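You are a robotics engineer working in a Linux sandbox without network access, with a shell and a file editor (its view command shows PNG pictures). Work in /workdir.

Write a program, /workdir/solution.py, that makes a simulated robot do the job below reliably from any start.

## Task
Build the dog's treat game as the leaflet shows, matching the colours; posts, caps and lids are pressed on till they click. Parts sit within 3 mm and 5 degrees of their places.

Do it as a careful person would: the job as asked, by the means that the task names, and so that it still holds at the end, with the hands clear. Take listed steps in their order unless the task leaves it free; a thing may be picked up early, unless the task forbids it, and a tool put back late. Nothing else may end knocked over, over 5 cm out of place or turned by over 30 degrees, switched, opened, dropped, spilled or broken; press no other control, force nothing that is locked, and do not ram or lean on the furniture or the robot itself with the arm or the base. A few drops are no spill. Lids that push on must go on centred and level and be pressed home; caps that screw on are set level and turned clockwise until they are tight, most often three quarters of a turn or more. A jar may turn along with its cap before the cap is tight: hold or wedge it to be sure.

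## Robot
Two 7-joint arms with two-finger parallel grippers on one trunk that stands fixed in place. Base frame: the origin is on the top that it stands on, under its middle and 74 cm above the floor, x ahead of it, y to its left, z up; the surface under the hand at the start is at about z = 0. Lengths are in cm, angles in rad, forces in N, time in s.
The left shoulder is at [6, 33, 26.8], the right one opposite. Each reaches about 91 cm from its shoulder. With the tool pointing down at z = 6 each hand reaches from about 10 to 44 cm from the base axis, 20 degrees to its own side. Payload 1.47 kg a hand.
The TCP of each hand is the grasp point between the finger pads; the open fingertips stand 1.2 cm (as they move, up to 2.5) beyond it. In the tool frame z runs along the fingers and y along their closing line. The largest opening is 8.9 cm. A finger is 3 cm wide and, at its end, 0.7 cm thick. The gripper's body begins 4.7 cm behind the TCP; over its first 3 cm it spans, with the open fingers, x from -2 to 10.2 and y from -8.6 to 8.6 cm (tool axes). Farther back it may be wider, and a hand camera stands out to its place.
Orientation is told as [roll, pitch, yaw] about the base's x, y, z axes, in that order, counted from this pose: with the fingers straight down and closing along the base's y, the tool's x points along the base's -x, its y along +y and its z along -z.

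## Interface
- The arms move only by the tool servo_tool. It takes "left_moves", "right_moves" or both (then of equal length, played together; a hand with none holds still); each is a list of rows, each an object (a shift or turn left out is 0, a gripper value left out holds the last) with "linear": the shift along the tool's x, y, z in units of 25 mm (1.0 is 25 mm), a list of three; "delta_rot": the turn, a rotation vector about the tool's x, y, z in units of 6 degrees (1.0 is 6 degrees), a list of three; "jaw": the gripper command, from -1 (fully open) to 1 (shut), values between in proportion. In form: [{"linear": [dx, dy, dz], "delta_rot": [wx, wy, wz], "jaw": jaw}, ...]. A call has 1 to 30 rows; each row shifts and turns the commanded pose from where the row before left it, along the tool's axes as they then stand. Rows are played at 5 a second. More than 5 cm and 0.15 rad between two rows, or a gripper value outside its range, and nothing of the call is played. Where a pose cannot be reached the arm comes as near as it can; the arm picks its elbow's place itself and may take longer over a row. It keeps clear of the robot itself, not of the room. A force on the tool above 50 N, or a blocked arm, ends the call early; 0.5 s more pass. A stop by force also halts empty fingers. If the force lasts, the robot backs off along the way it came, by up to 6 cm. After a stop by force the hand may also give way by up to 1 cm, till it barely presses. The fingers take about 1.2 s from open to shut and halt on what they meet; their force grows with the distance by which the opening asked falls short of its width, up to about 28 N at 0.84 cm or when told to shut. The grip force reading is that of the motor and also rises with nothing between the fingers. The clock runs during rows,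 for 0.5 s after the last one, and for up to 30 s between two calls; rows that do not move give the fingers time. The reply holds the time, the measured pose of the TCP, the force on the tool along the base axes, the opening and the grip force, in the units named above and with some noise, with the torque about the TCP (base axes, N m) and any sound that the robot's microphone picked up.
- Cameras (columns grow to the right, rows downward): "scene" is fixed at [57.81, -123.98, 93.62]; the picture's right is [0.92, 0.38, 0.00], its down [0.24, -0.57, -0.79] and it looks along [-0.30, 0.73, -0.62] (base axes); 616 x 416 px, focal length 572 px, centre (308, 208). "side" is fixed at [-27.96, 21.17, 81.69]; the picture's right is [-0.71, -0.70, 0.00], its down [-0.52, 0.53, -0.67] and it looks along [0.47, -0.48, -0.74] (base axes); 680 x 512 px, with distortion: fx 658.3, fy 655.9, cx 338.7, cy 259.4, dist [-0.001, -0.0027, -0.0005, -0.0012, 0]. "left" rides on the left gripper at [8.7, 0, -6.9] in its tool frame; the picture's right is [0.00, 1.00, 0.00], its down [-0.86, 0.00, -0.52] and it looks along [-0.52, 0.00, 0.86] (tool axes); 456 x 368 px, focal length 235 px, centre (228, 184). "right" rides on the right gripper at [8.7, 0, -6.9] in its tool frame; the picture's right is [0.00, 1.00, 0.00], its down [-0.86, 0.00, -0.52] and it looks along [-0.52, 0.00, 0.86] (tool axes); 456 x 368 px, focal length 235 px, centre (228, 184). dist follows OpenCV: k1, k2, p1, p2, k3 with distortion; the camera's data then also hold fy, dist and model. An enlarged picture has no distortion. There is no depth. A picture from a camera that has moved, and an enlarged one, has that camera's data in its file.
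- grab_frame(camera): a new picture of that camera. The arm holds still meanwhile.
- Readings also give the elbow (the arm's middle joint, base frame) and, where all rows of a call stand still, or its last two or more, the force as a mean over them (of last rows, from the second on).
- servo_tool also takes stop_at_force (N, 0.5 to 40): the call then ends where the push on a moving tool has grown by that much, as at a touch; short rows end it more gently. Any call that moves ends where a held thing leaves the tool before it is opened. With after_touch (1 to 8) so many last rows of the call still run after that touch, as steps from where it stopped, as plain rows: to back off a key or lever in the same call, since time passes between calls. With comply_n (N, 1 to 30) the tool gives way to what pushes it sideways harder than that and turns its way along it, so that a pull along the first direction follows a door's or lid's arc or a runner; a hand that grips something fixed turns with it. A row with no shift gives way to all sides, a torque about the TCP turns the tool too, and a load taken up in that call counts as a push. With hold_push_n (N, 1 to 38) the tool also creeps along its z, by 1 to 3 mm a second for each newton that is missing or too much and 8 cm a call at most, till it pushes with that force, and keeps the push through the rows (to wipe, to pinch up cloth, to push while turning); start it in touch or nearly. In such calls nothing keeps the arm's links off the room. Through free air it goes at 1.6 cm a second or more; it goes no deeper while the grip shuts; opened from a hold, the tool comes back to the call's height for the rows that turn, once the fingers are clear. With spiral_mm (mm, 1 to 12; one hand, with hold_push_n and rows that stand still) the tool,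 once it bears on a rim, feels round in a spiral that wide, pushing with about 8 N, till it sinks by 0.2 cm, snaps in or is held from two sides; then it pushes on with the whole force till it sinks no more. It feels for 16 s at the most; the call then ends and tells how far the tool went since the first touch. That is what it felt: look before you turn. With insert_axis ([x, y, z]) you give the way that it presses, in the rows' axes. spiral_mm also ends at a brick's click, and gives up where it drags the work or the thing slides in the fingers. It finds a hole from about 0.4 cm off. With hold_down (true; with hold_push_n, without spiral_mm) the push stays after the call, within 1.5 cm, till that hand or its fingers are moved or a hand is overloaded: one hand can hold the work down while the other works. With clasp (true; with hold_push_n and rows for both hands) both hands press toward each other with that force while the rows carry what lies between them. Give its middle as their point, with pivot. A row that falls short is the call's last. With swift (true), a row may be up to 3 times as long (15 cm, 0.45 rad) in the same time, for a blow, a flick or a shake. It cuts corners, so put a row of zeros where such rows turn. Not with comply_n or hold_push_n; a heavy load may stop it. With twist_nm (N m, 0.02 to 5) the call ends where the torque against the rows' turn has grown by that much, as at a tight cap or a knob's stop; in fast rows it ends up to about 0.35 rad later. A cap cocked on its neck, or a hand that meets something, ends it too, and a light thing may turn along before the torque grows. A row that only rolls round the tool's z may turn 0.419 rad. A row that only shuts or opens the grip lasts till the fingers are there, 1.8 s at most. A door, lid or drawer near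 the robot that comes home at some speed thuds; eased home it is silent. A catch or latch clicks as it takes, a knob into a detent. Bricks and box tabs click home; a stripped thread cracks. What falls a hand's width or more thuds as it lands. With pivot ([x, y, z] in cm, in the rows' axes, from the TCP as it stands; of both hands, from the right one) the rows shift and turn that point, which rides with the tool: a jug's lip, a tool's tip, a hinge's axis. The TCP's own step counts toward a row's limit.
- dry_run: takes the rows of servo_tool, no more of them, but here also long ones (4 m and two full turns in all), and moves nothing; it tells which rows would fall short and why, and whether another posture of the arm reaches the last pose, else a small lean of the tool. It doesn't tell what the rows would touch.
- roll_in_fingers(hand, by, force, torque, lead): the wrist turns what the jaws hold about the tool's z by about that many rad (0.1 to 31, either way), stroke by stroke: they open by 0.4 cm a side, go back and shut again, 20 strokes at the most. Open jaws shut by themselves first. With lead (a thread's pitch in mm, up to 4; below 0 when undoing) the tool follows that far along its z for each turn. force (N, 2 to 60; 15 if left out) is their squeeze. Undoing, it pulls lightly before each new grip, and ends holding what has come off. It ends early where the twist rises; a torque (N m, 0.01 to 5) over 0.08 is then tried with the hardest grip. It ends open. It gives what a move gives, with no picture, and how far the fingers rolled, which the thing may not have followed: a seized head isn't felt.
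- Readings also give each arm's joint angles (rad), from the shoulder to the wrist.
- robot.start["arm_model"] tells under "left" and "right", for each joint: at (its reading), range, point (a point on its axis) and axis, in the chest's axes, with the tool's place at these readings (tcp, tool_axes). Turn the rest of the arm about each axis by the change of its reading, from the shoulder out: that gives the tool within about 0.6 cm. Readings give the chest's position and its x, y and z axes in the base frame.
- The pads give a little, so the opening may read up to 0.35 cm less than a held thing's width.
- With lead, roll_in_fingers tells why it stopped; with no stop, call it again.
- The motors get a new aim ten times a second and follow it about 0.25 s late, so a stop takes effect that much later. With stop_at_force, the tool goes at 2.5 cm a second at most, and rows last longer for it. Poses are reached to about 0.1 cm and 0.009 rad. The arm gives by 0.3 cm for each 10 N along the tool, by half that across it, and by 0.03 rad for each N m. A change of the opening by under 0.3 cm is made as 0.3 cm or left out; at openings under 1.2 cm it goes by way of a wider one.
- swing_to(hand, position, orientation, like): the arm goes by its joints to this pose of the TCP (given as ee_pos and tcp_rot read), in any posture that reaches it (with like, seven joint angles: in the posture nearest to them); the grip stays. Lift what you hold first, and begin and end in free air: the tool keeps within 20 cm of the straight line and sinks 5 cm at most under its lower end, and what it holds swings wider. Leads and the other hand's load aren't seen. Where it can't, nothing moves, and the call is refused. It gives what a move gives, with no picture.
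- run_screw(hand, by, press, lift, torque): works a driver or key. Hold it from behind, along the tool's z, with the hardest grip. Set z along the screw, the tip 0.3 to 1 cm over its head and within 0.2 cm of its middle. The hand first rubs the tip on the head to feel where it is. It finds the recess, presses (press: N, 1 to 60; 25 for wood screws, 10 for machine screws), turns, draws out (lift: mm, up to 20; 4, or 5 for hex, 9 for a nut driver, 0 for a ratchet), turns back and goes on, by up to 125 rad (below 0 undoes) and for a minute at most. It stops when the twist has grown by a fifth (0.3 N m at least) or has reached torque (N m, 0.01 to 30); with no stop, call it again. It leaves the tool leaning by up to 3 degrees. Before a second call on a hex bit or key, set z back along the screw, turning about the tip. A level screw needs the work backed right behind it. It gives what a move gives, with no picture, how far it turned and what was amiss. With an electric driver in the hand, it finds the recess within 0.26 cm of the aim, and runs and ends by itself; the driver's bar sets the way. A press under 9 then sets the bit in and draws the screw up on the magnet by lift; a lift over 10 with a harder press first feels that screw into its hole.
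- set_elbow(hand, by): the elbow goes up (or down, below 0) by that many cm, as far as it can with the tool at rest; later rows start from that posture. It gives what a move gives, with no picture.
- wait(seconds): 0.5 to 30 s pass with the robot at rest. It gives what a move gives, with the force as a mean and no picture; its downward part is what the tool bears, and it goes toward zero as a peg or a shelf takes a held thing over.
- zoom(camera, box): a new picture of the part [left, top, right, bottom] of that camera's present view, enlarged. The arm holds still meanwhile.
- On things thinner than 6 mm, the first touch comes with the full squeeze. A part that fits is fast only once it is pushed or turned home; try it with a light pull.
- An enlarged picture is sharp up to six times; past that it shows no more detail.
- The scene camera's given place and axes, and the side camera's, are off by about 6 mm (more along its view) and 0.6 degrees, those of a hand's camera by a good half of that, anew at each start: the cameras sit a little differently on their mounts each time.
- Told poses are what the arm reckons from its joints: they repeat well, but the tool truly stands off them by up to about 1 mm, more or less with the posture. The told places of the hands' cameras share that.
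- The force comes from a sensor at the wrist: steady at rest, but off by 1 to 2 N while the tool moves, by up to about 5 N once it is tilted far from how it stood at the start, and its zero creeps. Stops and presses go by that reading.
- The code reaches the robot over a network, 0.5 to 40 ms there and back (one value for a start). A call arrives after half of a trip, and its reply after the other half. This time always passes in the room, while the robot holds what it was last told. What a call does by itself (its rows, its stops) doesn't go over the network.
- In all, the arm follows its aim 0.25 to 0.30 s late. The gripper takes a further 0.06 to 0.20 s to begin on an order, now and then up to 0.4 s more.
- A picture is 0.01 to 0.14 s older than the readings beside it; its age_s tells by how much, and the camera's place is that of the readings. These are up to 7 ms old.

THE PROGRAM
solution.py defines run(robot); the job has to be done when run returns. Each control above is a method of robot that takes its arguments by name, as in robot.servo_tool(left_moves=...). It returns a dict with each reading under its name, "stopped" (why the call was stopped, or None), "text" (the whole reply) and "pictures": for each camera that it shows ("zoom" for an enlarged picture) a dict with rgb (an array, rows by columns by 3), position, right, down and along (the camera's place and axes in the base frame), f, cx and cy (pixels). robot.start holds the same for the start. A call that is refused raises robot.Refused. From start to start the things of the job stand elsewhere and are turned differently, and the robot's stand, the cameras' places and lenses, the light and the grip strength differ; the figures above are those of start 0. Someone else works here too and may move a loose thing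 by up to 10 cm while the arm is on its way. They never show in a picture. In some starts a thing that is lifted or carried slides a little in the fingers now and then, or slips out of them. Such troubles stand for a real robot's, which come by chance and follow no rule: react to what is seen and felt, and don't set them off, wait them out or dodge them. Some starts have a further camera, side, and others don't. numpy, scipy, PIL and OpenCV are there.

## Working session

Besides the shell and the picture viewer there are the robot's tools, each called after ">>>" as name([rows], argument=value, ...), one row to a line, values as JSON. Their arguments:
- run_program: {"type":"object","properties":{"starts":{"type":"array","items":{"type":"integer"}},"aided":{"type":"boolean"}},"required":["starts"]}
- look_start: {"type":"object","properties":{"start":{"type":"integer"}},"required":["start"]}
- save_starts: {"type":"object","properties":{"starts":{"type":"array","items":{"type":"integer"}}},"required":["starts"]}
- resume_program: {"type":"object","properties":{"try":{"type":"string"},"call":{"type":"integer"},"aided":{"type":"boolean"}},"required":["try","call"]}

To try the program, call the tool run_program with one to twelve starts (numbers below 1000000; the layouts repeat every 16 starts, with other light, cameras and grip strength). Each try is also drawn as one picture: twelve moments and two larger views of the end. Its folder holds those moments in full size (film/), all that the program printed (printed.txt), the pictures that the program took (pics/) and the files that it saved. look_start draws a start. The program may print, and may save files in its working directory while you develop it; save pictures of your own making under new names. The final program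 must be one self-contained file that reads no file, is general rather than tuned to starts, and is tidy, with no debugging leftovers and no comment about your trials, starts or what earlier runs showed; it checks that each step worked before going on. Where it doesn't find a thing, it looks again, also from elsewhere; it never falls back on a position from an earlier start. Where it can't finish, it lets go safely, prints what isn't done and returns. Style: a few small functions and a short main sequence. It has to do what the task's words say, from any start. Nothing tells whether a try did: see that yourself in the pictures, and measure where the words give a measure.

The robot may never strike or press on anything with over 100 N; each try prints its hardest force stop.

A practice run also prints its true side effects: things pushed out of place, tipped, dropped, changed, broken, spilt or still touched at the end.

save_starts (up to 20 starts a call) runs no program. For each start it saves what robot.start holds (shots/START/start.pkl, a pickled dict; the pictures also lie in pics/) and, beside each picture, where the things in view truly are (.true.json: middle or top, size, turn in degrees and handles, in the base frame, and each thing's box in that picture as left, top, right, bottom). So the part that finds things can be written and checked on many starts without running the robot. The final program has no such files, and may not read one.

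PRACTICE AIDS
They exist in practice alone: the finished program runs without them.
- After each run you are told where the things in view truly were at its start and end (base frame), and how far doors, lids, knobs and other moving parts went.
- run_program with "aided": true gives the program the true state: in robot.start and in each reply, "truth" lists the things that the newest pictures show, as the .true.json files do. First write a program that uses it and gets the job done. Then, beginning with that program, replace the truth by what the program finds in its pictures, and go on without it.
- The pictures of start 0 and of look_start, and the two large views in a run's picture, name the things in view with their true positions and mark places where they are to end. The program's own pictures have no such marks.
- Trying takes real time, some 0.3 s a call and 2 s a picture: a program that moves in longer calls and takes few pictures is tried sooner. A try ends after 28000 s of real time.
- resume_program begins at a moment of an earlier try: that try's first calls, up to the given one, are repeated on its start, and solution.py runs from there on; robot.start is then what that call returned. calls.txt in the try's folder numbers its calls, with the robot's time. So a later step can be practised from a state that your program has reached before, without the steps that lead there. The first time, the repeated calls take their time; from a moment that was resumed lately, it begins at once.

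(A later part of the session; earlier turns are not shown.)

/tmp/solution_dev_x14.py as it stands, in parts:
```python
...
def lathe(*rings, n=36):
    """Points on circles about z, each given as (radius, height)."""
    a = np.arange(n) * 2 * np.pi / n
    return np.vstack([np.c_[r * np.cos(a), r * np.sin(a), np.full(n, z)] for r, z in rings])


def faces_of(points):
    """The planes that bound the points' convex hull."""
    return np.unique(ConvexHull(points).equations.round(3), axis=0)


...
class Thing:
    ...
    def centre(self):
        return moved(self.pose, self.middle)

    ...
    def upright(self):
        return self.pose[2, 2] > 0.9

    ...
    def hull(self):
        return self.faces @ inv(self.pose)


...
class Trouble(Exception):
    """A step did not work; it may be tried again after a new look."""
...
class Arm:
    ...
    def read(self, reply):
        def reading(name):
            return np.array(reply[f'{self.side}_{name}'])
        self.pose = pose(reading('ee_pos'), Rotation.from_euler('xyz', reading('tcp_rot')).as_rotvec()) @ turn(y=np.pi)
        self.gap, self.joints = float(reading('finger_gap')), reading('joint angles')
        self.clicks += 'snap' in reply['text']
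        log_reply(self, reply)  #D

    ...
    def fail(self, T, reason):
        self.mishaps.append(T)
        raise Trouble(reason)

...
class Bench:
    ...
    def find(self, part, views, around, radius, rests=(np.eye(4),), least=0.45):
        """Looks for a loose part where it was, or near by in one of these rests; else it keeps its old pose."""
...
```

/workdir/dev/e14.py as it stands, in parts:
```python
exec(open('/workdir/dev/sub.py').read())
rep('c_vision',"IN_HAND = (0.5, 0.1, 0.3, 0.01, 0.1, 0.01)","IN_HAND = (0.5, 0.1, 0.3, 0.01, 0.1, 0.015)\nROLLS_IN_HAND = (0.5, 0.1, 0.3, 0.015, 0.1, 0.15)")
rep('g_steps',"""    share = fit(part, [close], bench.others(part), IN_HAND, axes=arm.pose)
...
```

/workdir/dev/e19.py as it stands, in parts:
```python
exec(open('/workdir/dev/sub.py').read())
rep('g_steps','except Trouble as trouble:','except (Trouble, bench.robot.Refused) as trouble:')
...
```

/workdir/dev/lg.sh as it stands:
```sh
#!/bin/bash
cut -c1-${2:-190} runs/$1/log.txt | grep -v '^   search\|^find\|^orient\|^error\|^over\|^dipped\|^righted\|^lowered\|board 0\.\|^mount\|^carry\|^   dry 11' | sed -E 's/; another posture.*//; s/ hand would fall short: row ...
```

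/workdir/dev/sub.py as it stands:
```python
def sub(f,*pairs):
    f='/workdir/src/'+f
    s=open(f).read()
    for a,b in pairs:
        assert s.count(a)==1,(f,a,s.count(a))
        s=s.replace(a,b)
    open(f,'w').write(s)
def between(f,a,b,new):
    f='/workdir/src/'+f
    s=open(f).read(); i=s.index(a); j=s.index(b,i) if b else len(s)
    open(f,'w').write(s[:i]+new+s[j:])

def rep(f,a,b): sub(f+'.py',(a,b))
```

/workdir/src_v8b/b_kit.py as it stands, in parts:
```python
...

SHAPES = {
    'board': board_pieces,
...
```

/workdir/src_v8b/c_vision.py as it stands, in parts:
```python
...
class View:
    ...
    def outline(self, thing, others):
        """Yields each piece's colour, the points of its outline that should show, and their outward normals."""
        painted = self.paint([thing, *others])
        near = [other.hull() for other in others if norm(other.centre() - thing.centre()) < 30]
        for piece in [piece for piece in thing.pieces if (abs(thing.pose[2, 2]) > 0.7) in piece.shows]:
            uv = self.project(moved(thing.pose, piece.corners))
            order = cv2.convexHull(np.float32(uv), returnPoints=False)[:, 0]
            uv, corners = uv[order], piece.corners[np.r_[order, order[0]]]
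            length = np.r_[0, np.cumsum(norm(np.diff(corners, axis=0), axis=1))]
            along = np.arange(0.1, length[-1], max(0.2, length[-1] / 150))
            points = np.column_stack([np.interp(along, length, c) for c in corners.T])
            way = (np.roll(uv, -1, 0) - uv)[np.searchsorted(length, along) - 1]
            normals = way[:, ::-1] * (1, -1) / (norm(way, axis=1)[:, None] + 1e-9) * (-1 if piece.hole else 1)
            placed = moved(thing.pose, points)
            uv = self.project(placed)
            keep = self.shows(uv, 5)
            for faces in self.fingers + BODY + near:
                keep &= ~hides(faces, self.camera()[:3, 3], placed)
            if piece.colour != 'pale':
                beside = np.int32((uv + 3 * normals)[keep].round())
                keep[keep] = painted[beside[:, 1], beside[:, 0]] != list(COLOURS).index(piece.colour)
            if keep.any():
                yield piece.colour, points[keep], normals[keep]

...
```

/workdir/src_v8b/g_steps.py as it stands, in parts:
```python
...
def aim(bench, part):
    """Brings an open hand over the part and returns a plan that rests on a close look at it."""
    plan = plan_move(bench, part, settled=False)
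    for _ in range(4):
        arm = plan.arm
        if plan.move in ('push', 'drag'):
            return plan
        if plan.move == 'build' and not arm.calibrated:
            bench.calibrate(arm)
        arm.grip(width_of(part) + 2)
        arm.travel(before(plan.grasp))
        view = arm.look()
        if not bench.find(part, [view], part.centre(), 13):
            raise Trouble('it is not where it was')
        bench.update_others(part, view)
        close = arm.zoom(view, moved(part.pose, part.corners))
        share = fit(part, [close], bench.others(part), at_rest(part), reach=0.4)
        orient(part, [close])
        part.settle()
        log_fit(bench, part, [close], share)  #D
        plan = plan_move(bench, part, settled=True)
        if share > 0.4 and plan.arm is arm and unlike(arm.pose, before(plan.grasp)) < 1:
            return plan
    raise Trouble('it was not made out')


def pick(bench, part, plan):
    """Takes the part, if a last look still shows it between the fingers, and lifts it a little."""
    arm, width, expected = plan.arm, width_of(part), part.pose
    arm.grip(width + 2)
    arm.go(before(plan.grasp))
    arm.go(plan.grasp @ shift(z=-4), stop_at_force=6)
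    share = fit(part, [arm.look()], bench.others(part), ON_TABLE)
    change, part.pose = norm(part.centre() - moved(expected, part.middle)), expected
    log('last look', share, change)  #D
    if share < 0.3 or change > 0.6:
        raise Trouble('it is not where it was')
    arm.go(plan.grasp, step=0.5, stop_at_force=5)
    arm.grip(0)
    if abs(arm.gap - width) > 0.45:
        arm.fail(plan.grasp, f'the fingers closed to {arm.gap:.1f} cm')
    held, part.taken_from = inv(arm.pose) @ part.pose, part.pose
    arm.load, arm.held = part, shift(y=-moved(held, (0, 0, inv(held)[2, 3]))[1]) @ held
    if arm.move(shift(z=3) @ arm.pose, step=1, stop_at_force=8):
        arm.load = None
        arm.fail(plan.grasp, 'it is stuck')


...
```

```bash
cd /workdir && ls runs | tail -30; ls runs/055_start3 | head -30; grep -n "" runs/055_start3/log.txt | sed -n '/===== tube/,$p' | cut -c1-200 | head -90; cat dev/t45.py dev/debug.py
```

```text
047_start5010
048_start5010
049_start10
049_start13
049_start14
049_start2
049_start4
049_start9
050_start13
051_start13
052_start14
053_start0
053_start1
053_start10
053_start12
053_start13
053_start14
053_start2
053_start5
053_start6
053_start9
054_start12
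055_start11
055_start12
055_start15
055_start3
055_start4
055_start50
055_start7
055_start8
calls.txt
film
film.png
fit001.jpg
fit002.jpg
fit003.jpg
fit004.jpg
fit005.jpg
fit006.jpg
fit007.jpg
fit008.jpg
fit009.jpg
fit010.jpg
fit011.jpg
fit012.jpg
fit013.jpg
fit014.jpg
fit015.jpg
fit016.jpg
fit017.jpg
fit018.jpg
fit019.jpg
fit020.jpg
fit021.jpg
fit022.jpg
fit023.jpg
fit024.jpg
fit025.jpg
fit026.jpg
fit027.jpg
121:===== tube
122:plan tube left 0.39 build [25.67 -0.89  8.96  0.5  -0.   -0.  ] [57.91 -0.71 13.01  0.74 -0.   -0.  ]
123:   search tube 0.48
124:find tube 0.77 [22.15 13.04  5.01]
125:   search tube 0.55
126:find tube 0.70 [12.07 20.77  5.01]
127:   search green cup 0.62
128:find green cup 0.98 [20.96 -0.6   2.22]
129:orient tube [0. 0. 0. 0.]
130:fit#22 t=298.1 tube 0.73 [22.15 13.04  5.  ] 157.88
131:plan tube left -9.61 build [25.68 -0.89  8.93  0.5   0.    0.  ] [57.91 -0.71 13.01  0.74 -0.   -0.  ]
132:last look 0.82 0.02
133:carry 26.14
134:fit#23 t=317.4 tube 0.74 [50.15 -4.53 19.35] -178.19 [-0.02 -0.04  8.81][  0.3   -0.53 179.89] [ 0.05 -0.06  8.85][  0.18  -0.63 179.85]
135:fit#24 t=317.4 board 0.90 [45.13 -0.74  1.46] -177.88
136:over [ 0.71 -0.71  0.  ] [0.47 0.78 4.33] [ 0.02 -0.04  0.16]
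137:lowered [ 0.71 -0.71  0.  ] [  0.31  -0.34 -25.67] [ 0.02 -0.04  0.16]
138:fit#25 t=329.2 board 0.92 [45.16 -0.77  1.48] -177.88
139:fit#26 t=329.2 tube 0.77 [50.17 -4.53  9.17] -177.69
140:error tube [-0.07 -0.05  0.08] [-0.14  0.57  0.2 ]
141:===== tube
142:plan tube left 5.74 build [13.91 -1.08  9.32 -2.11 -0.38  0.23] [50.97 -0.84 13.4   0.88  0.34 -0.29]
143:   search tube 0.62
144:find tube 0.40 [12.12 20.79  5.04]
145:TROUBLE 1 t=343.6 tube it is not where it was
146:fit#27 t=359.7 board 0.91 [45.12 -0.77  1.47] -177.92
147:   search tube 0.45
148:   search tube 0.51
149:   search tube 0.64
150:   search tube 0.64
151:orient tube [0. 0. 0. 0.]
152:fit#28 t=377.3 tube 0.71 [12.1  20.77  5.02] -2.23 [12.09 20.78  0.02][ 0.17  0.1  -2.23]
153:    truth treat tube [ 0.   -0.03  0.02] 0 0
154:   search green cup 0.62
155:find green cup 1.00 [20.99 -0.61  2.21]
156:   search green cup 0.62
157:find green cup 0.98 [5.15 8.97 2.27]
158:error tube [-27.42  26.72  -4.12] [ 0.02 -0.11 -4.31]
159:===== tube
160:plan tube left 5.70 build [13.91 -1.08  9.31 -2.1  -0.39  0.23] [50.96 -0.84 13.38  0.88  0.34 -0.29]
161:   search tube 0.62
162:find tube 0.39 [12.13 20.8   5.03]
163:TROUBLE 2 t=388.9 tube it is not where it was
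164:fit#29 t=405.5 board 0.91 [45.12 -0.76  1.47] -177.89
165:   search tube 0.46
166:   search tube 0.52
167:   search tube 0.65
168:   search tube 0.64
169:orient tube [0. 0. 0. 0.]
170:fit#30 t=422.2 tube 0.70 [12.07 20.77  5.  ] -2.26 [12.07 20.79  0.  ][ 0.15  0.11 -2.26]
171:    truth treat tube [-0.03 -0.03  0.  ] 0 0
172:   search green cup 0.62
173:find green cup 1.00 [20.95 -0.62  2.2 ]
174:   search green cup 0.62
175:find green cup 0.99 [5.17 8.97 2.27]
176:error tube [-27.44  26.73  -4.11] [ 0.   -0.08 -4.37]
177:===== tube
178:plan tube left 5.70 build [13.9  -1.08  9.31 -2.1  -0.39  0.23] [50.95 -0.84 13.38  0.88  0.34 -0.29]
179:   search tube 0.62
180:find tube 0.40 [12.15 20.77  5.03]
181:TROUBLE 3 t=433.7 tube it is not where it was
182:fit#31 t=450.6 board 0.91 [45.14 -0.76  1.5 ] -177.93
183:   search tube 0.46
184:   search tube 0.49
185:   search tube 0.64
186:   search tube 0.66
187:orient tube [0. 0. 0. 0.]
188:fit#32 t=468.0 tube 0.72 [12.08 20.74  5.04] -2.06 [12.07 20.75  0.04][ 0.07  0.14 -2.06]
189:    truth treat tube [-0.02 -0.06  0.04] 0 0
190:   search green cup 0.62
191:find green cup 1.00 [20.95 -0.59  2.19]
192:   search green cup 0.62
193:find green cup 0.99 [5.14 8.98 2.27]
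194:error tube [-27.47  26.68  -4.18] [-0.   -0.13 -4.13]
195:===== tube
196:plan tube left 5.70 build [13.92 -1.08  9.31 -2.1  -0.39  0.23] [50.97 -0.84 13.42  0.88  0.34 -0.29]
197:   search tube 0.62
198:find tube 0.39 [12.13 20.76  5.03]
199:TROUBLE 4 t=479.4 tube it is not where it was
200:fit#33 t=496.1 board 0.90 [45.12 -0.76  1.51] -177.88
201:   search tube 0.49
202:   search tube 0.53
203:   search tube 0.65
204:   search tube 0.66
205:orient tube [0. 0. 0. 0.]
206:fit#34 t=513.8 tube 0.71 [12.11 20.75  5.07] -2.24 [12.1  20.76  0.07][ 0.14  0.09 -2.24]
207:    truth treat tube [ 0.01 -0.05  0.07] 0 0
208:   search green cup 0.62
209:find green cup 1.00 [20.95 -0.61  2.18]
210:   search green cup 0.62
exec(open('/workdir/dev/lib.py').read())
b,p,_=load_bench('runs/055_start3/trouble1.pkl')
n=[int(l.split()[0]) for l in open('runs/055_start3/calls.txt') if 'grab' in l and float(l.split()[1])<344][-1]
f=min(glob.glob('runs/055_start3/pics/*left.png'),key=lambda f:abs(int(f.split('/')[-1].split('_')[0])-n-0.9)); print(f)
v=load_view(b,f,6.4)
print(v.sees(moved(p.pose,p.corners)), fit(p,[v],b.others(p),ON_TABLE))
im=draw(v,[p],2)
for s in (lathe((6.4, 0), (4, 30), n=12) + (6, 33, 0),): cv2.polylines(im,[v.polygon(s)*2],True,(0,255,255),1)
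B=BODY[:]; BODY[:]=B[:1]; print(v.sees(moved(p.pose,p.corners)), fit(p,[v],b.others(p),ON_TABLE))
tile([im,draw(v,[p],2)],2)


# ---- debugging
np.set_printoptions(precision=2,suppress=True,linewidth=200)
_L={'n':0,'t':0,'truth':[],'pic':0}
def log(*a):
    with open('log.txt','a') as f: f.write(' '.join(f'{x:.2f}' if isinstance(x,(float,np.floating)) else str(x) for x in a)+'\n')
def log_reply(arm,r):
    _L['t']=r['time_s']; _L['truth']=r.get('truth') or _L['truth']
    extra=[l for l in r['text'].split('\n') if not l.startswith(('left','right','chest','time_s','truth','stopped')) and l.strip()]
    h=arm.side
    with open('moves.txt','a') as f: f.write(f"t={r['time_s']} {h} p={r[h+'_ee_pos']} F={r[h+'_force']} gap={r[h+'_finger_gap']} q={r[h+'_joint angles']} el={r[h+'_elbow']} {(r['stopped'] or '')[:200]} {extra}\n")
    if (r['stopped'] and 'as much as was asked' not in r['stopped']) or any('heard' in e for e in extra): log('   !',f"t={r['time_s']}",(r['stopped'] or '')[:110],[e[:80] for e in extra if 'heard' in e])
def log_fit(bench,thing,views,share,*Ts):
    _L['pic']+=1
    log(f"fit#{_L['pic']} t={_L['t']}",thing,share,thing.centre(),np.degrees(heading_of(thing.pose[:,0])),*[f"{T[:3,3]}{np.degrees(turn_of(T if T[2,2]>0 else turn(x=np.pi)@T))}" for T in Ts])
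    if thing.name!='board' and _L['truth'] and len(views)==3:
        t=min(_L['truth'],key=lambda t:norm(thing.centre()-t['centre'])); log('    truth',t['name'],thing.centre()-t['centre'],t['tilt'],round(np.degrees(np.arccos(np.clip(thing.pose[2,2],-1,1)))))
    v=views[-1]; im=np.clip(v.rgb,0,255).astype(np.uint8)[...,::-1].copy()
    for c,P,n in v.outline(thing,bench.others(thing)):
        for u in v.project(moved(thing.pose,P)): cv2.circle(im,tuple(int(k) for k in np.round(u)),1,(255,0,255),-1)
    cv2.imwrite(f"fit{_L['pic']:03d}.jpg",im)
def log_trouble(bench,part,trouble):
    import pickle
    _L['n']+=1
    log('TROUBLE',_L['n'],f"t={_L['t']}",part,trouble)
    def vw(v): return dict(told=v.told,f=v.f,centre=v.centre,size=v.size,free=np.packbits(v.free>0.5),side=v.arm and v.arm.side)
    pickle.dump(dict(board=bench.board.pose,parts=[(p.pose,bool(p.base),p.clicked) for p in bench.parts],part=part and bench.parts.index(part),truth=_L['truth'],
        arms=[{k:v for k,v in vars(a).items() if k not in ('robot','load')} for a in bench.arms],views=[vw(v) for v in bench.overviews]),open(f"trouble{_L['n']}.pkl",'wb'))
```

```bash
cd /workdir && awk '$2>335 && $2<350' runs/055_start3/calls.txt | cut -c1-120; head -5 runs/055_start3/calls.txt | cut -c1-150; ls runs/055_start3/pics | grep png | sed -n 55,85p | tr '\n' ' '; cat runs/055_start3/pics/231_left.json; cat dev/util.py
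```

```text
224 340.4 s servo_tool
225 342.5 s servo_tool
226 343.6 s wait
227 343.6 s grab_frame
228 345.9 s wait
229 347.0 s servo_tool
230 348.2 s servo_tool
231 349.3 s servo_tool
1 1.2 s servo_tool
2 3.4 s servo_tool
3 4.1 s servo_tool
4 6.5 s servo_tool
5 7.8 s set_elbow
215_zoom.png 224_left.png 225_zoom.png 231_left.png 239_left.png 240_zoom.png 241_zoom.png 249_left.png 250_zoom.png 260_left.png 270_left.png 275_left.png 279_left.png 280_zoom.png 284_left.png 285_zoom.png 291_left.png 302_left.png 305_left.png 309_left.png 310_zoom.png 314_left.png 315_zoom.png 321_left.png 332_left.png 336_left.png 340_left.png 341_zoom.png 345_left.png 346_zoom.png 352_left.png {"position": [30.26, 9.7, 19.84], "right": [-0.3751, -0.927, 0.0047], "down": [-0.7905, 0.3225, 0.5207], "along": [-0.4841, 0.1915, -0.8538], "f": 234.7, "cx": 228.0, "cy": 184.0, "age_s": 0.023}import json, glob, pickle, cv2, numpy as np
def load(path):
    path=path.replace('.png','')
    d=json.load(open(path+'.json'))
    p={k:(np.array(v) if isinstance(v,list) else v) for k,v in d.items()}
    p['rgb']=cv2.imread(path+'.png')[...,::-1].copy()
    return p
def truth(s):
    th={}
    for f in glob.glob(f'shots/{s}/pics/*.true.json'):
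        for t in json.load(open(f))['things']:
            th[(t['name'],tuple(t['centre']))]=t
    return list(th.values())
def proj(pic,X):
    d=np.array(X,float)-pic['position']
    return np.stack([pic['cx']+pic['f']*(d@pic['right'])/(d@pic['along']),pic['cy']+pic['f']*(d@pic['down'])/(d@pic['along'])],-1)
def ray(pic,u,v):
    return pic['along']+pic['right']*(u-pic['cx'])/pic['f']+pic['down']*(v-pic['cy'])/pic['f']
def back(pic,u,v,z=0):
    r=ray(pic,u,v); return pic['position']+r*(z-pic['position'][2])/r[2]
```

```bash
cd /workdir && for n in 249 260 270 275; do cat runs/055_start3/pics/${n}_left.json; echo; done; sed -i "s#^f=min.*#f='runs/055_start3/pics/260_left.png'#; /^n=\[/d" dev/t45.py && python3 dev/t45.py
```

```text
{"position": [58.64, -4.04, 28.35], "right": [0.0417, -0.9991, 0.0085], "down": [-0.8565, -0.0314, 0.5151], "along": [-0.5144, -0.0287, -0.8571], "f": 234.7, "cx": 228.0, "cy": 184.0, "age_s": 0.029}
{"position": [11.74, 20.63, 27.33], "right": [0.0453, 0.999, 0.0053], "down": [0.9946, -0.0455, 0.0932], "along": [0.0934, 0.0011, -0.9957], "f": 234.7, "cx": 228.0, "cy": 184.0, "age_s": 0.051}
{"position": [42.93, 1.19, 45.86], "right": [-0.6555, -0.7552, 0.0011], "down": [-0.7515, 0.6524, 0.0976], "along": [-0.0744, 0.0631, -0.9952], "f": 234.7, "cx": 228.0, "cy": 184.0, "age_s": 0.024}
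{"position": [24.9, -4.95, 42.06], "right": [-0.8931, -0.4498, 0.0044], "down": [-0.3593, 0.7192, 0.5947], "along": [-0.2707, 0.5295, -0.804], "f": 234.7, "cx": 228.0, "cy": 184.0, "age_s": 0.023}
1.0 0.39776951672862454
1.0 0.40148698884758366
```

View /workdir/dev/a.png

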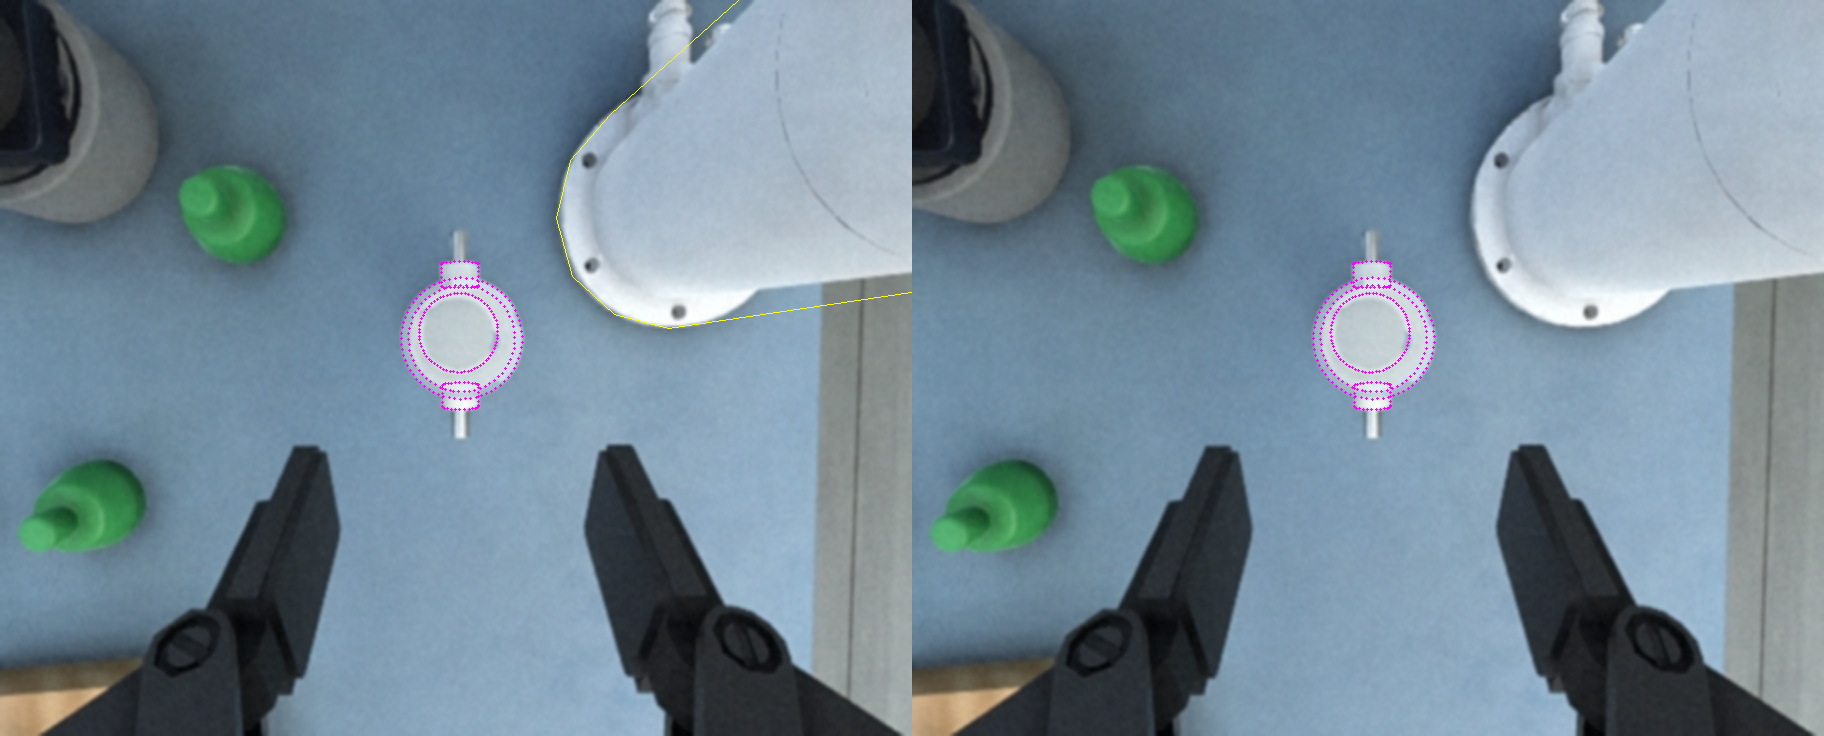

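```bash
cd /workdir && cat > /tmp/e.py <<'EOF'
exec(open('/workdir/dev/sub.py').read())
rep('c_vision', """        near = [other.hull() for other in others if norm(other.centre() - thing.centre()) < 30]
""", """        near = [other.hull() for other in others if norm(other.centre() - thing.centre()) < 30]
        near += [TUBE_MOUTH @ inv(thing.pose)] * (thing.name == 'tube' and thing.upright())
""")
rep('b_kit', """SHAPES = {""", """TUBE_MOUTH = faces_of(lathe((2, 9.6), (2, 9.7), n=12))  # no outline shows through it

SHAPES = {""")
rep('g_steps', """        if not bench.find(part, [view], part.centre(), 13):
            raise Trouble('it is not where it was')
""", """        if not bench.find(part, [view], part.centre(), 13):
            arm.fail(plan.grasp, 'it is not where it was')
""")
rep('g_steps', """    raise Trouble('it was not made out')
""", """    plan.arm.fail(plan.grasp, 'it was not made out')
""")
rep('g_steps', """    if share < 0.3 or change > 0.6:
        raise Trouble('it is not where it was')
""", """    if share < 0.3 or change > 0.6:
        arm.fail(plan.grasp, 'it is not where it was')
""")
EOF
python3 /tmp/e.py && python3 dev/t45.py; grep -h "tube" runs/055_start*/log.txt | grep "^find\|^fit#" | awk '{ if ($1=="find") print "find", $3; else print "fit", $4}' | sort | uniq -c | awk '{printf "%s:%s:%s ", $2,$3,$1}'
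```

```text
find:0.13:2 find:0.15:2 find:0.27:1 find:0.39:7 find:0.40:2 find:0.41:3 find:0.42:1 find:0.45:1 find:0.49:1 find:0.52:1 find:0.56:1 find:0.63:2 find:0.64:2 find:0.66:2 find:0.67:6 find:0.68:6 find:0.69:6 find:0.70:5 find:0.71:3 find:0.72:6 find:0.73:2 find:0.74:2 find:0.75:4 find:0.76:3 find:0.77:3 find:0.78:7 find:0.79:1 find:0.80:2 find:0.88:1 fit:0.22:1 fit:0.38:1 fit:0.48:1 fit:0.52:1 fit:0.53:1 fit:0.61:1 fit:0.62:1 fit:0.64:1 fit:0.65:3 fit:0.66:5 fit:0.67:7 fit:0.68:4 fit:0.69:15 fit:0.70:9 fit:0.71:11 fit:0.72:7 fit:0.73:9 fit:0.74:8 fit:0.75:4 fit:0.76:3 fit:0.77:7 fit:0.78:5 fit:0.79:1 fit:0.81:3 fit:0.82:1 fit:0.84:1 fit:0.85:2 fit:0.88:1 Traceback (most recent call last):
  File "/workdir/dev/t45.py", line 5, in <module>
    print(v.sees(moved(p.pose,p.corners)), fit(p,[v],b.others(p),ON_TABLE))
                                           ~~~^^^^^^^^^^^^^^^^^^^^^^^^^^^^
  File "<string>", line 480, in fit
  File "<string>", line 388, in outline
TypeError: can't multiply sequence by non-int of type 'numpy.bool'
```

View /workdir/dev/a.png

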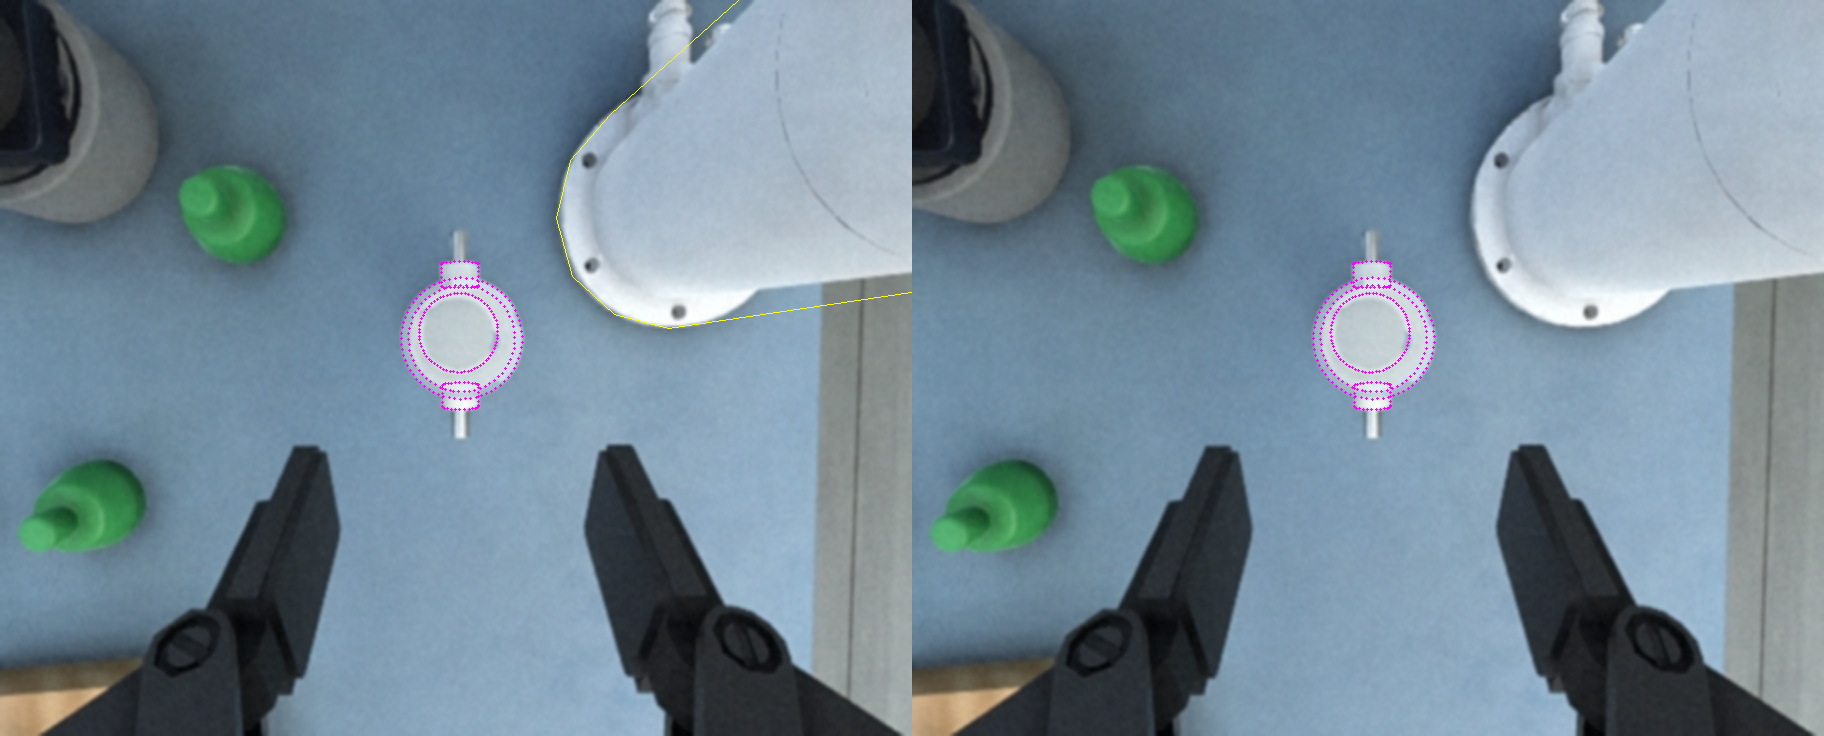

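```bash
cd /workdir && cat > /tmp/e.py <<'EOF'
exec(open('/workdir/dev/sub.py').read())
rep('c_vision', """        near += [TUBE_MOUTH @ inv(thing.pose)] * (thing.name == 'tube' and thing.upright())
""", """        if thing.name == 'tube' and thing.upright():
            near.append(TUBE_MOUTH @ inv(thing.pose))
""")
EOF
python3 /tmp/e.py && python3 dev/t45.py; grep -h "tube" runs/055_start*/log.txt | grep "^fit#" | awk '$4<0.55' | cut -c1-200; grep -l "tube 0.22\|tube 0.38" runs/055_start*/log.txt
```

```text
1.0 0.55
1.0 0.55
fit#47 t=785.8 tube 0.53 [ 34.07 -30.25   7.7 ] 31.90
fit#59 t=1003.4 tube 0.52 [ 34.1  -30.22   7.7 ] 30.64
fit#28 t=357.6 tube 0.22 [ 30.51 -30.46   8.93] -107.10 [ 31.06 -30.81   3.98][   3.11   -8.16 -106.8 ]
fit#27 t=336.7 tube 0.38 [ 33.69 -22.5    5.58] -112.66 [ 38.27 -24.26   6.55][-57.43 -72.35  96.92]
fit#35 t=507.5 tube 0.48 [ 21.43 -75.06   2.2 ] 19.49
runs/055_start15/log.txt
runs/055_start4/log.txt
runs/055_start8/log.txt
```

```bash
cd /workdir && bash dev/lg.sh 055_start8 170 | sed -n '/DROP yellow cap/,$p' | head -90
```

```text
DROP yellow cap 21 [ 37.41 -28.09 22.09]
TROUBLE 3 t=668.7 yellow cap test drop
fit#49 t=695.1 yellow cap 0.92 [ 35.8 -28.37 11.8 ] 97.46 [ 34.88 -28.51 12.18][-47.29 58.25 -83.16]
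 truth yellow post cap [-0.1 0.03 -0. ] 67 113
===== yellow cap
plan yellow cap right 145.95 stand [31.48 0.15 12.8 -0.01 0.06 0.52] [49. 1.16 2.96 0. -0. -1.05]
fit#50 t=706.8 yellow cap 1.00 [ 35.92 -28.4 11.79] 98.26
plan yellow cap right 138.51 stand [31.58 0.15 12.75 -0.01 0.01 0.52] [49. 1.16 2.96 -0. -0. -1.05]
last look 0.97 0.08
TROUBLE 4 t=716.1 yellow cap stopped in row 3 (right hand): the force on the tool changed by as much as was asked; the commanded pose now lies on the row's line, as far a
fit#52 t=743.8 yellow cap 0.94 [ 35.8 -28.43 11.79] 98.37 [ 34.88 -28.56 12.17][-49.78 57.1 -85.73]
 truth yellow post cap [-0.1 -0.03 -0.01] 68 112
===== yellow cap
plan yellow cap right 150.60 stand [30.29 0.15 12.84 -0.01 -0.01 -0.15] [49. 1.16 3.17 -0. -0. -0.15]
fit#53 t=753.1 yellow cap 0.97 [ 35.81 -28.45 11.84] 98.88
plan yellow cap right 140.70 stand [30.28 0.15 12.89 0. -0.01 -0.15] [49. 1.16 3.18 0. -0. -0.15]
last look 0.82 0.08
TROUBLE 5 t=762.8 yellow cap stopped in row 4 (right hand): the force on the tool changed by as much as was asked; the commanded pose now lies on the row's line, as far a
fit#55 t=790.7 yellow cap 0.94 [ 35.79 -28.41 11.81] 99.28 [ 34.87 -28.57 12.17][-49.63 58.92 -85.66]
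 truth yellow post cap [-0.11 -0.01 0.01] 68 111
===== yellow cap
plan yellow cap right 164.25 stand [30.59 0.15 12.83 0.01 0.01 0. ] [49. 1.16 3.14 -0. -0. -0. ]
fit#56 t=799.7 yellow cap 1.00 [ 35.88 -28.44 11.84] 98.82
plan yellow cap right 153.77 stand [30.66 0.15 12.86 0. -0.01 -0. ] [49. 1.16 3.14 -0. -0. -0. ]
last look 1.00 0.04
TROUBLE 6 t=809.1 yellow cap stopped in row 4 (right hand): the force on the tool changed by as much as was asked; the commanded pose now lies on the row's line, as far a
fit#58 t=836.5 yellow cap 0.96 [ 35.76 -28.38 11.79] 98.41 [ 34.84 -28.53 12.14][-48.71 59.7 -83.72]
 truth yellow post cap [-0.14 0.02 -0.01] 68 111
===== yellow cap
plan yellow cap right 167.39 stand [31.47 0.15 12.78 0. 0.04 0.52] [49. 1.16 2.96 -0. -0. -1.05]
fit#59 t=846.7 yellow cap 1.00 [ 35.94 -28.41 11.82] 98.51
plan yellow cap right 157.36 stand [31.66 0.15 12.79 -0. 0. 0.52] [49. 1.16 2.96 -0. -0. -1.05]
last look 1.00 0.10
TROUBLE 7 t=856.2 yellow cap stopped in row 3 (right hand): the force on the tool changed by as much as was asked; the commanded pose now lies on the row's line, as far a
fit#61 t=883.8 yellow cap 0.98 [ 35.77 -28.42 11.79] 98.98 [ 34.85 -28.56 12.14][-50.44 59.04 -85.38]
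 truth yellow post cap [-0.13 -0.02 -0.01] 69 111
===== yellow cap
plan yellow cap right 178.53 stand [30.29 0.15 12.84 0. 0. -0.15] [49. 1.16 3.17 -0. -0. -0.15]
fit#62 t=893.6 yellow cap 1.00 [ 35.79 -28.45 11.87] 98.71
plan yellow cap right 169.45 stand [30.28 0.15 12.92 0. -0.01 -0.15] [49. 1.16 3.17 -0. -0. -0.15]
last look 0.93 0.10
TROUBLE 8 t=903.7 yellow cap stopped in row 4 (right hand): the force on the tool changed by as much as was asked; the commanded pose now lies on the row's line, as far a
fit#64 t=931.3 yellow cap 0.98 [ 35.74 -28.41 11.81] 98.69 [ 34.81 -28.55 12.17][-50.47 58.37 -85.46]
 truth yellow post cap [-0.16 -0.01 0.01] 69 111
===== yellow cap
plan yellow cap right 185.87 stand [31.45 0.15 12.75 -0. -0. 0.52] [49. 1.16 2.96 0. -0. -1.05]
fit#65 t=940.6 yellow cap 1.00 [ 35.9 -28.4 11.78] 98.38
plan yellow cap right 175.49 stand [31.61 0.15 12.75 -0.01 0.01 0.52] [49. 1.16 2.96 -0. -0. -1.05]
last look 1.00 0.05
TROUBLE 9 t=949.4 yellow cap stopped in row 3 (right hand): the force on the tool changed by as much as was asked; the commanded pose now lies on the row's line, as far a
fit#67 t=977.1 yellow cap 0.99 [ 35.77 -28.44 11.8 ] 99.48 [ 34.85 -28.59 12.14][-51.36 59.3 -86.09]
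 truth yellow post cap [-0.13 -0.04 -0. ] 69 110
===== yellow cap
plan yellow cap right 193.88 stand [30.3 0.15 12.85 0.01 -0.01 -0.15] [49. 1.16 3.17 -0. -0. -0.15]
fit#68 t=987.2 yellow cap 1.00 [ 35.77 -28.45 11.83] 98.92
plan yellow cap right 185.26 stand [30.27 0.15 12.89 0. -0.02 -0.15] [49. 1.16 3.17 -0. -0. -0.15]
last look 0.90 0.06
TROUBLE 10 t=997.6 yellow cap stopped in row 4 (right hand): the force on the tool changed by as much as was asked; the commanded pose now lies on the row's line, as far 
fit#70 t=1025.0 yellow cap 0.88 [ 35.71 -28.44 11.79] 98.72 [ 34.78 -28.58 12.14][-51.38 58.35 -85.74]
 truth yellow post cap [-0.09 -0.04 -0.01] 70 111
===== yellow cap
plan yellow cap right 201.54 stand [31.42 0.15 12.69 -0.01 -0.02 0.52] [49. 1.16 2.96 -0. -0. -1.05]
fit#71 t=1034.5 yellow cap 1.00 [ 35.88 -28.41 11.79] 98.64
plan yellow cap right 189.88 stand [31.64 0.15 12.76 -0. -0. 0.52] [49. 1.16 2.95 -0. -0. -1.05]
last look 0.98 0.09
TROUBLE 11 t=1044.4 yellow cap stopped in row 3 (right hand): the force on the tool changed by as much as was asked; the commanded pose now lies on the row's line, as far
fit#73 t=1072.1 yellow cap 0.98 [ 35.74 -28.37 11.8 ] 98.02 [ 34.8 -28.52 12.12][-49.93 61.2 -82.4 ]
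 truth yellow post cap [-0.06 0.03 -0. ] 70 109
===== yellow cap
plan yellow cap right 207.15 stand [30.29 0.15 12.85 -0.02 0.04 -0.15] [49. 1.16 3.16 0. -0. -0.15]
fit#74 t=1082.2 yellow cap 1.00 [ 35.72 -28.41 11.84] 98.13
plan yellow cap right 199.08 stand [30.25 0.15 12.9 -0.01 0.02 -0.15] [49. 1.16 3.17 0. -0. -0.15]
last look 0.93 0.05
TROUBLE 12 t=1092.2 yellow cap stopped in row 4 (right hand): the force on the tool changed by as much as was asked; the commanded pose now lies on the row's line, as far
fit#76 t=1120.0 yellow cap 0.83 [ 30.19 -29.12 3.43] 5.94 [ 29.9 -29.2 4.38][ 3.62 17.03 -6.31]
 truth yellow post cap [-0.11 -0.02 -0.07] 163 163
===== yellow cap
plan yellow cap right 37.44 drag [24.5 0.16 8.03 2.2 0. -0. ] [19.9 0.72 8.03 1.64 0. -0. ]
slid [-0.06 0.03 -3.55]
fit#78 t=1174.2 yellow cap 0.74 [ 29.35 -29.35 3.22] 75.21 [ 29.13 -29.29 4.19][-11.39 8.72 -74.85]
 truth yellow post cap [-0.15 0.05 -0.08] 168 167
plan yellow cap right 38.87 drag [23.64 0.16 7.63 1.42 -0. -0. ] [19.12 0.74 7.63 0.83 -0. -0. ]
slid [-0.07 -0.12 -4.05]
fit#80 t=1225.7 yellow cap 0.72 [ 29.27 -29.19 2.93] -14.84 [ 29.26 -29.17 3.93][-1.12 1.02 14.85]
 truth yellow post cap [-0.13 0.01 0.03] 180 178
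plan yellow cap right 41.09 drag [23.16 0.19 7.26 -0.97 -0.25 -0.17] [19.15 0.78 7.26 -1.57 -0.3 -0. ]
slid [ 0.07 -0.03 -1.49]
fit#83 t=1281.7 yellow cap 0.68 [ 19.58 -20.49 2.89] 53.62 [ 19.57 -20.5 3.89][ -0.15 0.47 -53.62]
 truth yellow post cap [-0.12 0.01 -0.01] 180 180
plan yellow cap right 25.35 drag [18.73 0.78 7.23 -1.96 -0.28 0.11] [18.21 1.5 7.23 -2.68 -0.13 0.27]
```

```bash
cd /workdir && bash dev/lg.sh 055_start8 150 | sed -n '/TROUBLE 12/,$p' | tail -n +16 | head -50; python3 - <<'EOF'
import cv2,numpy as np
ims=[cv2.imread(f'runs/055_start8/fit{n:03d}.jpg') for n in (49,50,76,78,80,83)]
cv2.imwrite('dev/a.png',np.vstack([np.hstack(ims[:3]),np.hstack(ims[3:])]))
EOF
```

```text
 truth yellow post cap [-0.12 0.01 -0.01] 180 180
plan yellow cap right 25.35 drag [18.73 0.78 7.23 -1.96 -0.28 0.11] [18.21 1.5 7.23 -2.68 -0.13 0.27]
slid [ 0. 0.1 -3.98]
fit#85 t=1340.0 yellow cap 0.83 [ 19.77 -20.69 3.31] 52.80 [ 19.59 -20.56 4.29][-12.31 6.13 -52.55]
 truth yellow post cap [-0.03 0.01 0.01] 167 167
plan yellow cap right 26.26 drag [18.47 0.73 7.72 0.45 -0. -0. ] [17.37 1.47 7.72 -0.29 -0. 0. ]
 ! t=1357.9 stopped in row 12 (right hand): the arm was blocked (hand on something outside); the commanded pose is now the []
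slid [11.72 -4.73 -1.04]
fit#87 t=1385.5 yellow cap 0.67 [ 19.56 -20.61 3.29] 54.21 [ 19.39 -20.49 4.27][-10.97 6.14 -53.96]
 truth yellow post cap [-0.14 -0.01 -0.01] 168 168
plan yellow cap right 26.27 drag [18.37 0.74 7.68 2.01 0. -0. ] [17.44 1.48 7.68 1.27 -0. -0. ]
 ! t=1405.6 stopped in row 12 (right hand): the arm was blocked (arm near the robot's body); the commanded pose is now the []
slid [11.2 -4.71 -1.22]
fit#89 t=1435.3 yellow cap 0.69 [ 19.64 -20.63 2.89] 54.61 [ 19.64 -20.61 3.89][ -0.99 -0.4 -54.61]
 truth yellow post cap [-0.06 -0.03 -0.41] 168 179
TROUBLE 13 t=1435.3 yellow cap it did not stand up
fit#91 t=1460.3 yellow cap 0.69 [ 19.64 -20.64 2.92] 54.51 [ 19.64 -20.62 3.92][ -0.87 -0.08 -54.52]
 truth yellow post cap [-0.06 -0.04 -0.38] 168 179
===== yellow cap
plan yellow cap right 28.10 drag [17.86 0.81 7.33 -1.2 -0.56 -0.22] [17.88 1.55 7.33 -1.95 -0.56 0.22]
slid [ 0.09 -0.01 -1.2 ]
fit#94 t=1520.4 yellow cap 0.33 [ 23.6 -17.32 11.6 ] -87.21 [ 24.6 -17.27 11.65][-68.8 -64.68 69.08]
 truth yellow post [ 0.2 -0.12 4.7 ] 0 93
fit#95 t=1536.5 yellow cap 0.16 [ 4.11 -20.48 0.9 ] 45.85 [ 3.46 -20.3 0.16][24.31 36.09 35.99]
 truth treat game board [-15.29 -2.88 -0.5 ] 0 43
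fit#96 t=1554.2 yellow cap 0.21 [ 1.27 -15.13 8.64] 75.48 [ 1.99 -15.69 8.23][-73.46 -3.34 86.41]
 truth treat game board [-18.13 2.47 7.24] 0 66
fit#97 t=1581.0 yellow cap 0.19 [ 14.14 -34.01 1.26] 54.87 [ 13.36 -33.41 1.12][82.44 26.7 56.38]
 truth blue post [-10.06 -7.21 -5.64] 0 82
fit#98 t=1602.2 yellow cap 0.23 [ 5.19 -5.73 2.64] 24.23 [ 5.53 -6.53 2.14][-59.9 -10.72 23.13]
 truth red post [-17.31 1.97 -4.26] 0 60
fit#99 t=1624.0 yellow cap 0.18 [ 23.33 -18.19 13.07] -55.83 [ 23.43 -19.15 12.83][-58.48 -56.42 -64.7 ]
 truth treat tube [-0.37 3.81 3.97] 0 76
fit#100 t=1640.9 yellow cap 0.38 [24.35 -8.6 5.08] -14.12 [24.72 -7.87 4.52][ 50.85 -23.14 -4.49]
 truth red post [ 1.85 -0.9 -1.82] 0 56
fit#101 t=1659.3 yellow cap 0.67 [ 22.91 -16.72 10.45] -29.68 [ 22.94 -17.72 10.46][ 68.06 -69.24 67.71]
 truth yellow post [-0.49 0.48 3.55] 0 90
plan yellow cap right 26.27 stand [23.91 0.79 11.65 -2.33 -0. -0. ] [36. 0.32 3.09 -1.84 0. -0. ]
 ! t=1663.3 ['heard: thud']
TROUBLE 14 t=1670.8 yellow cap it is not where it was
```

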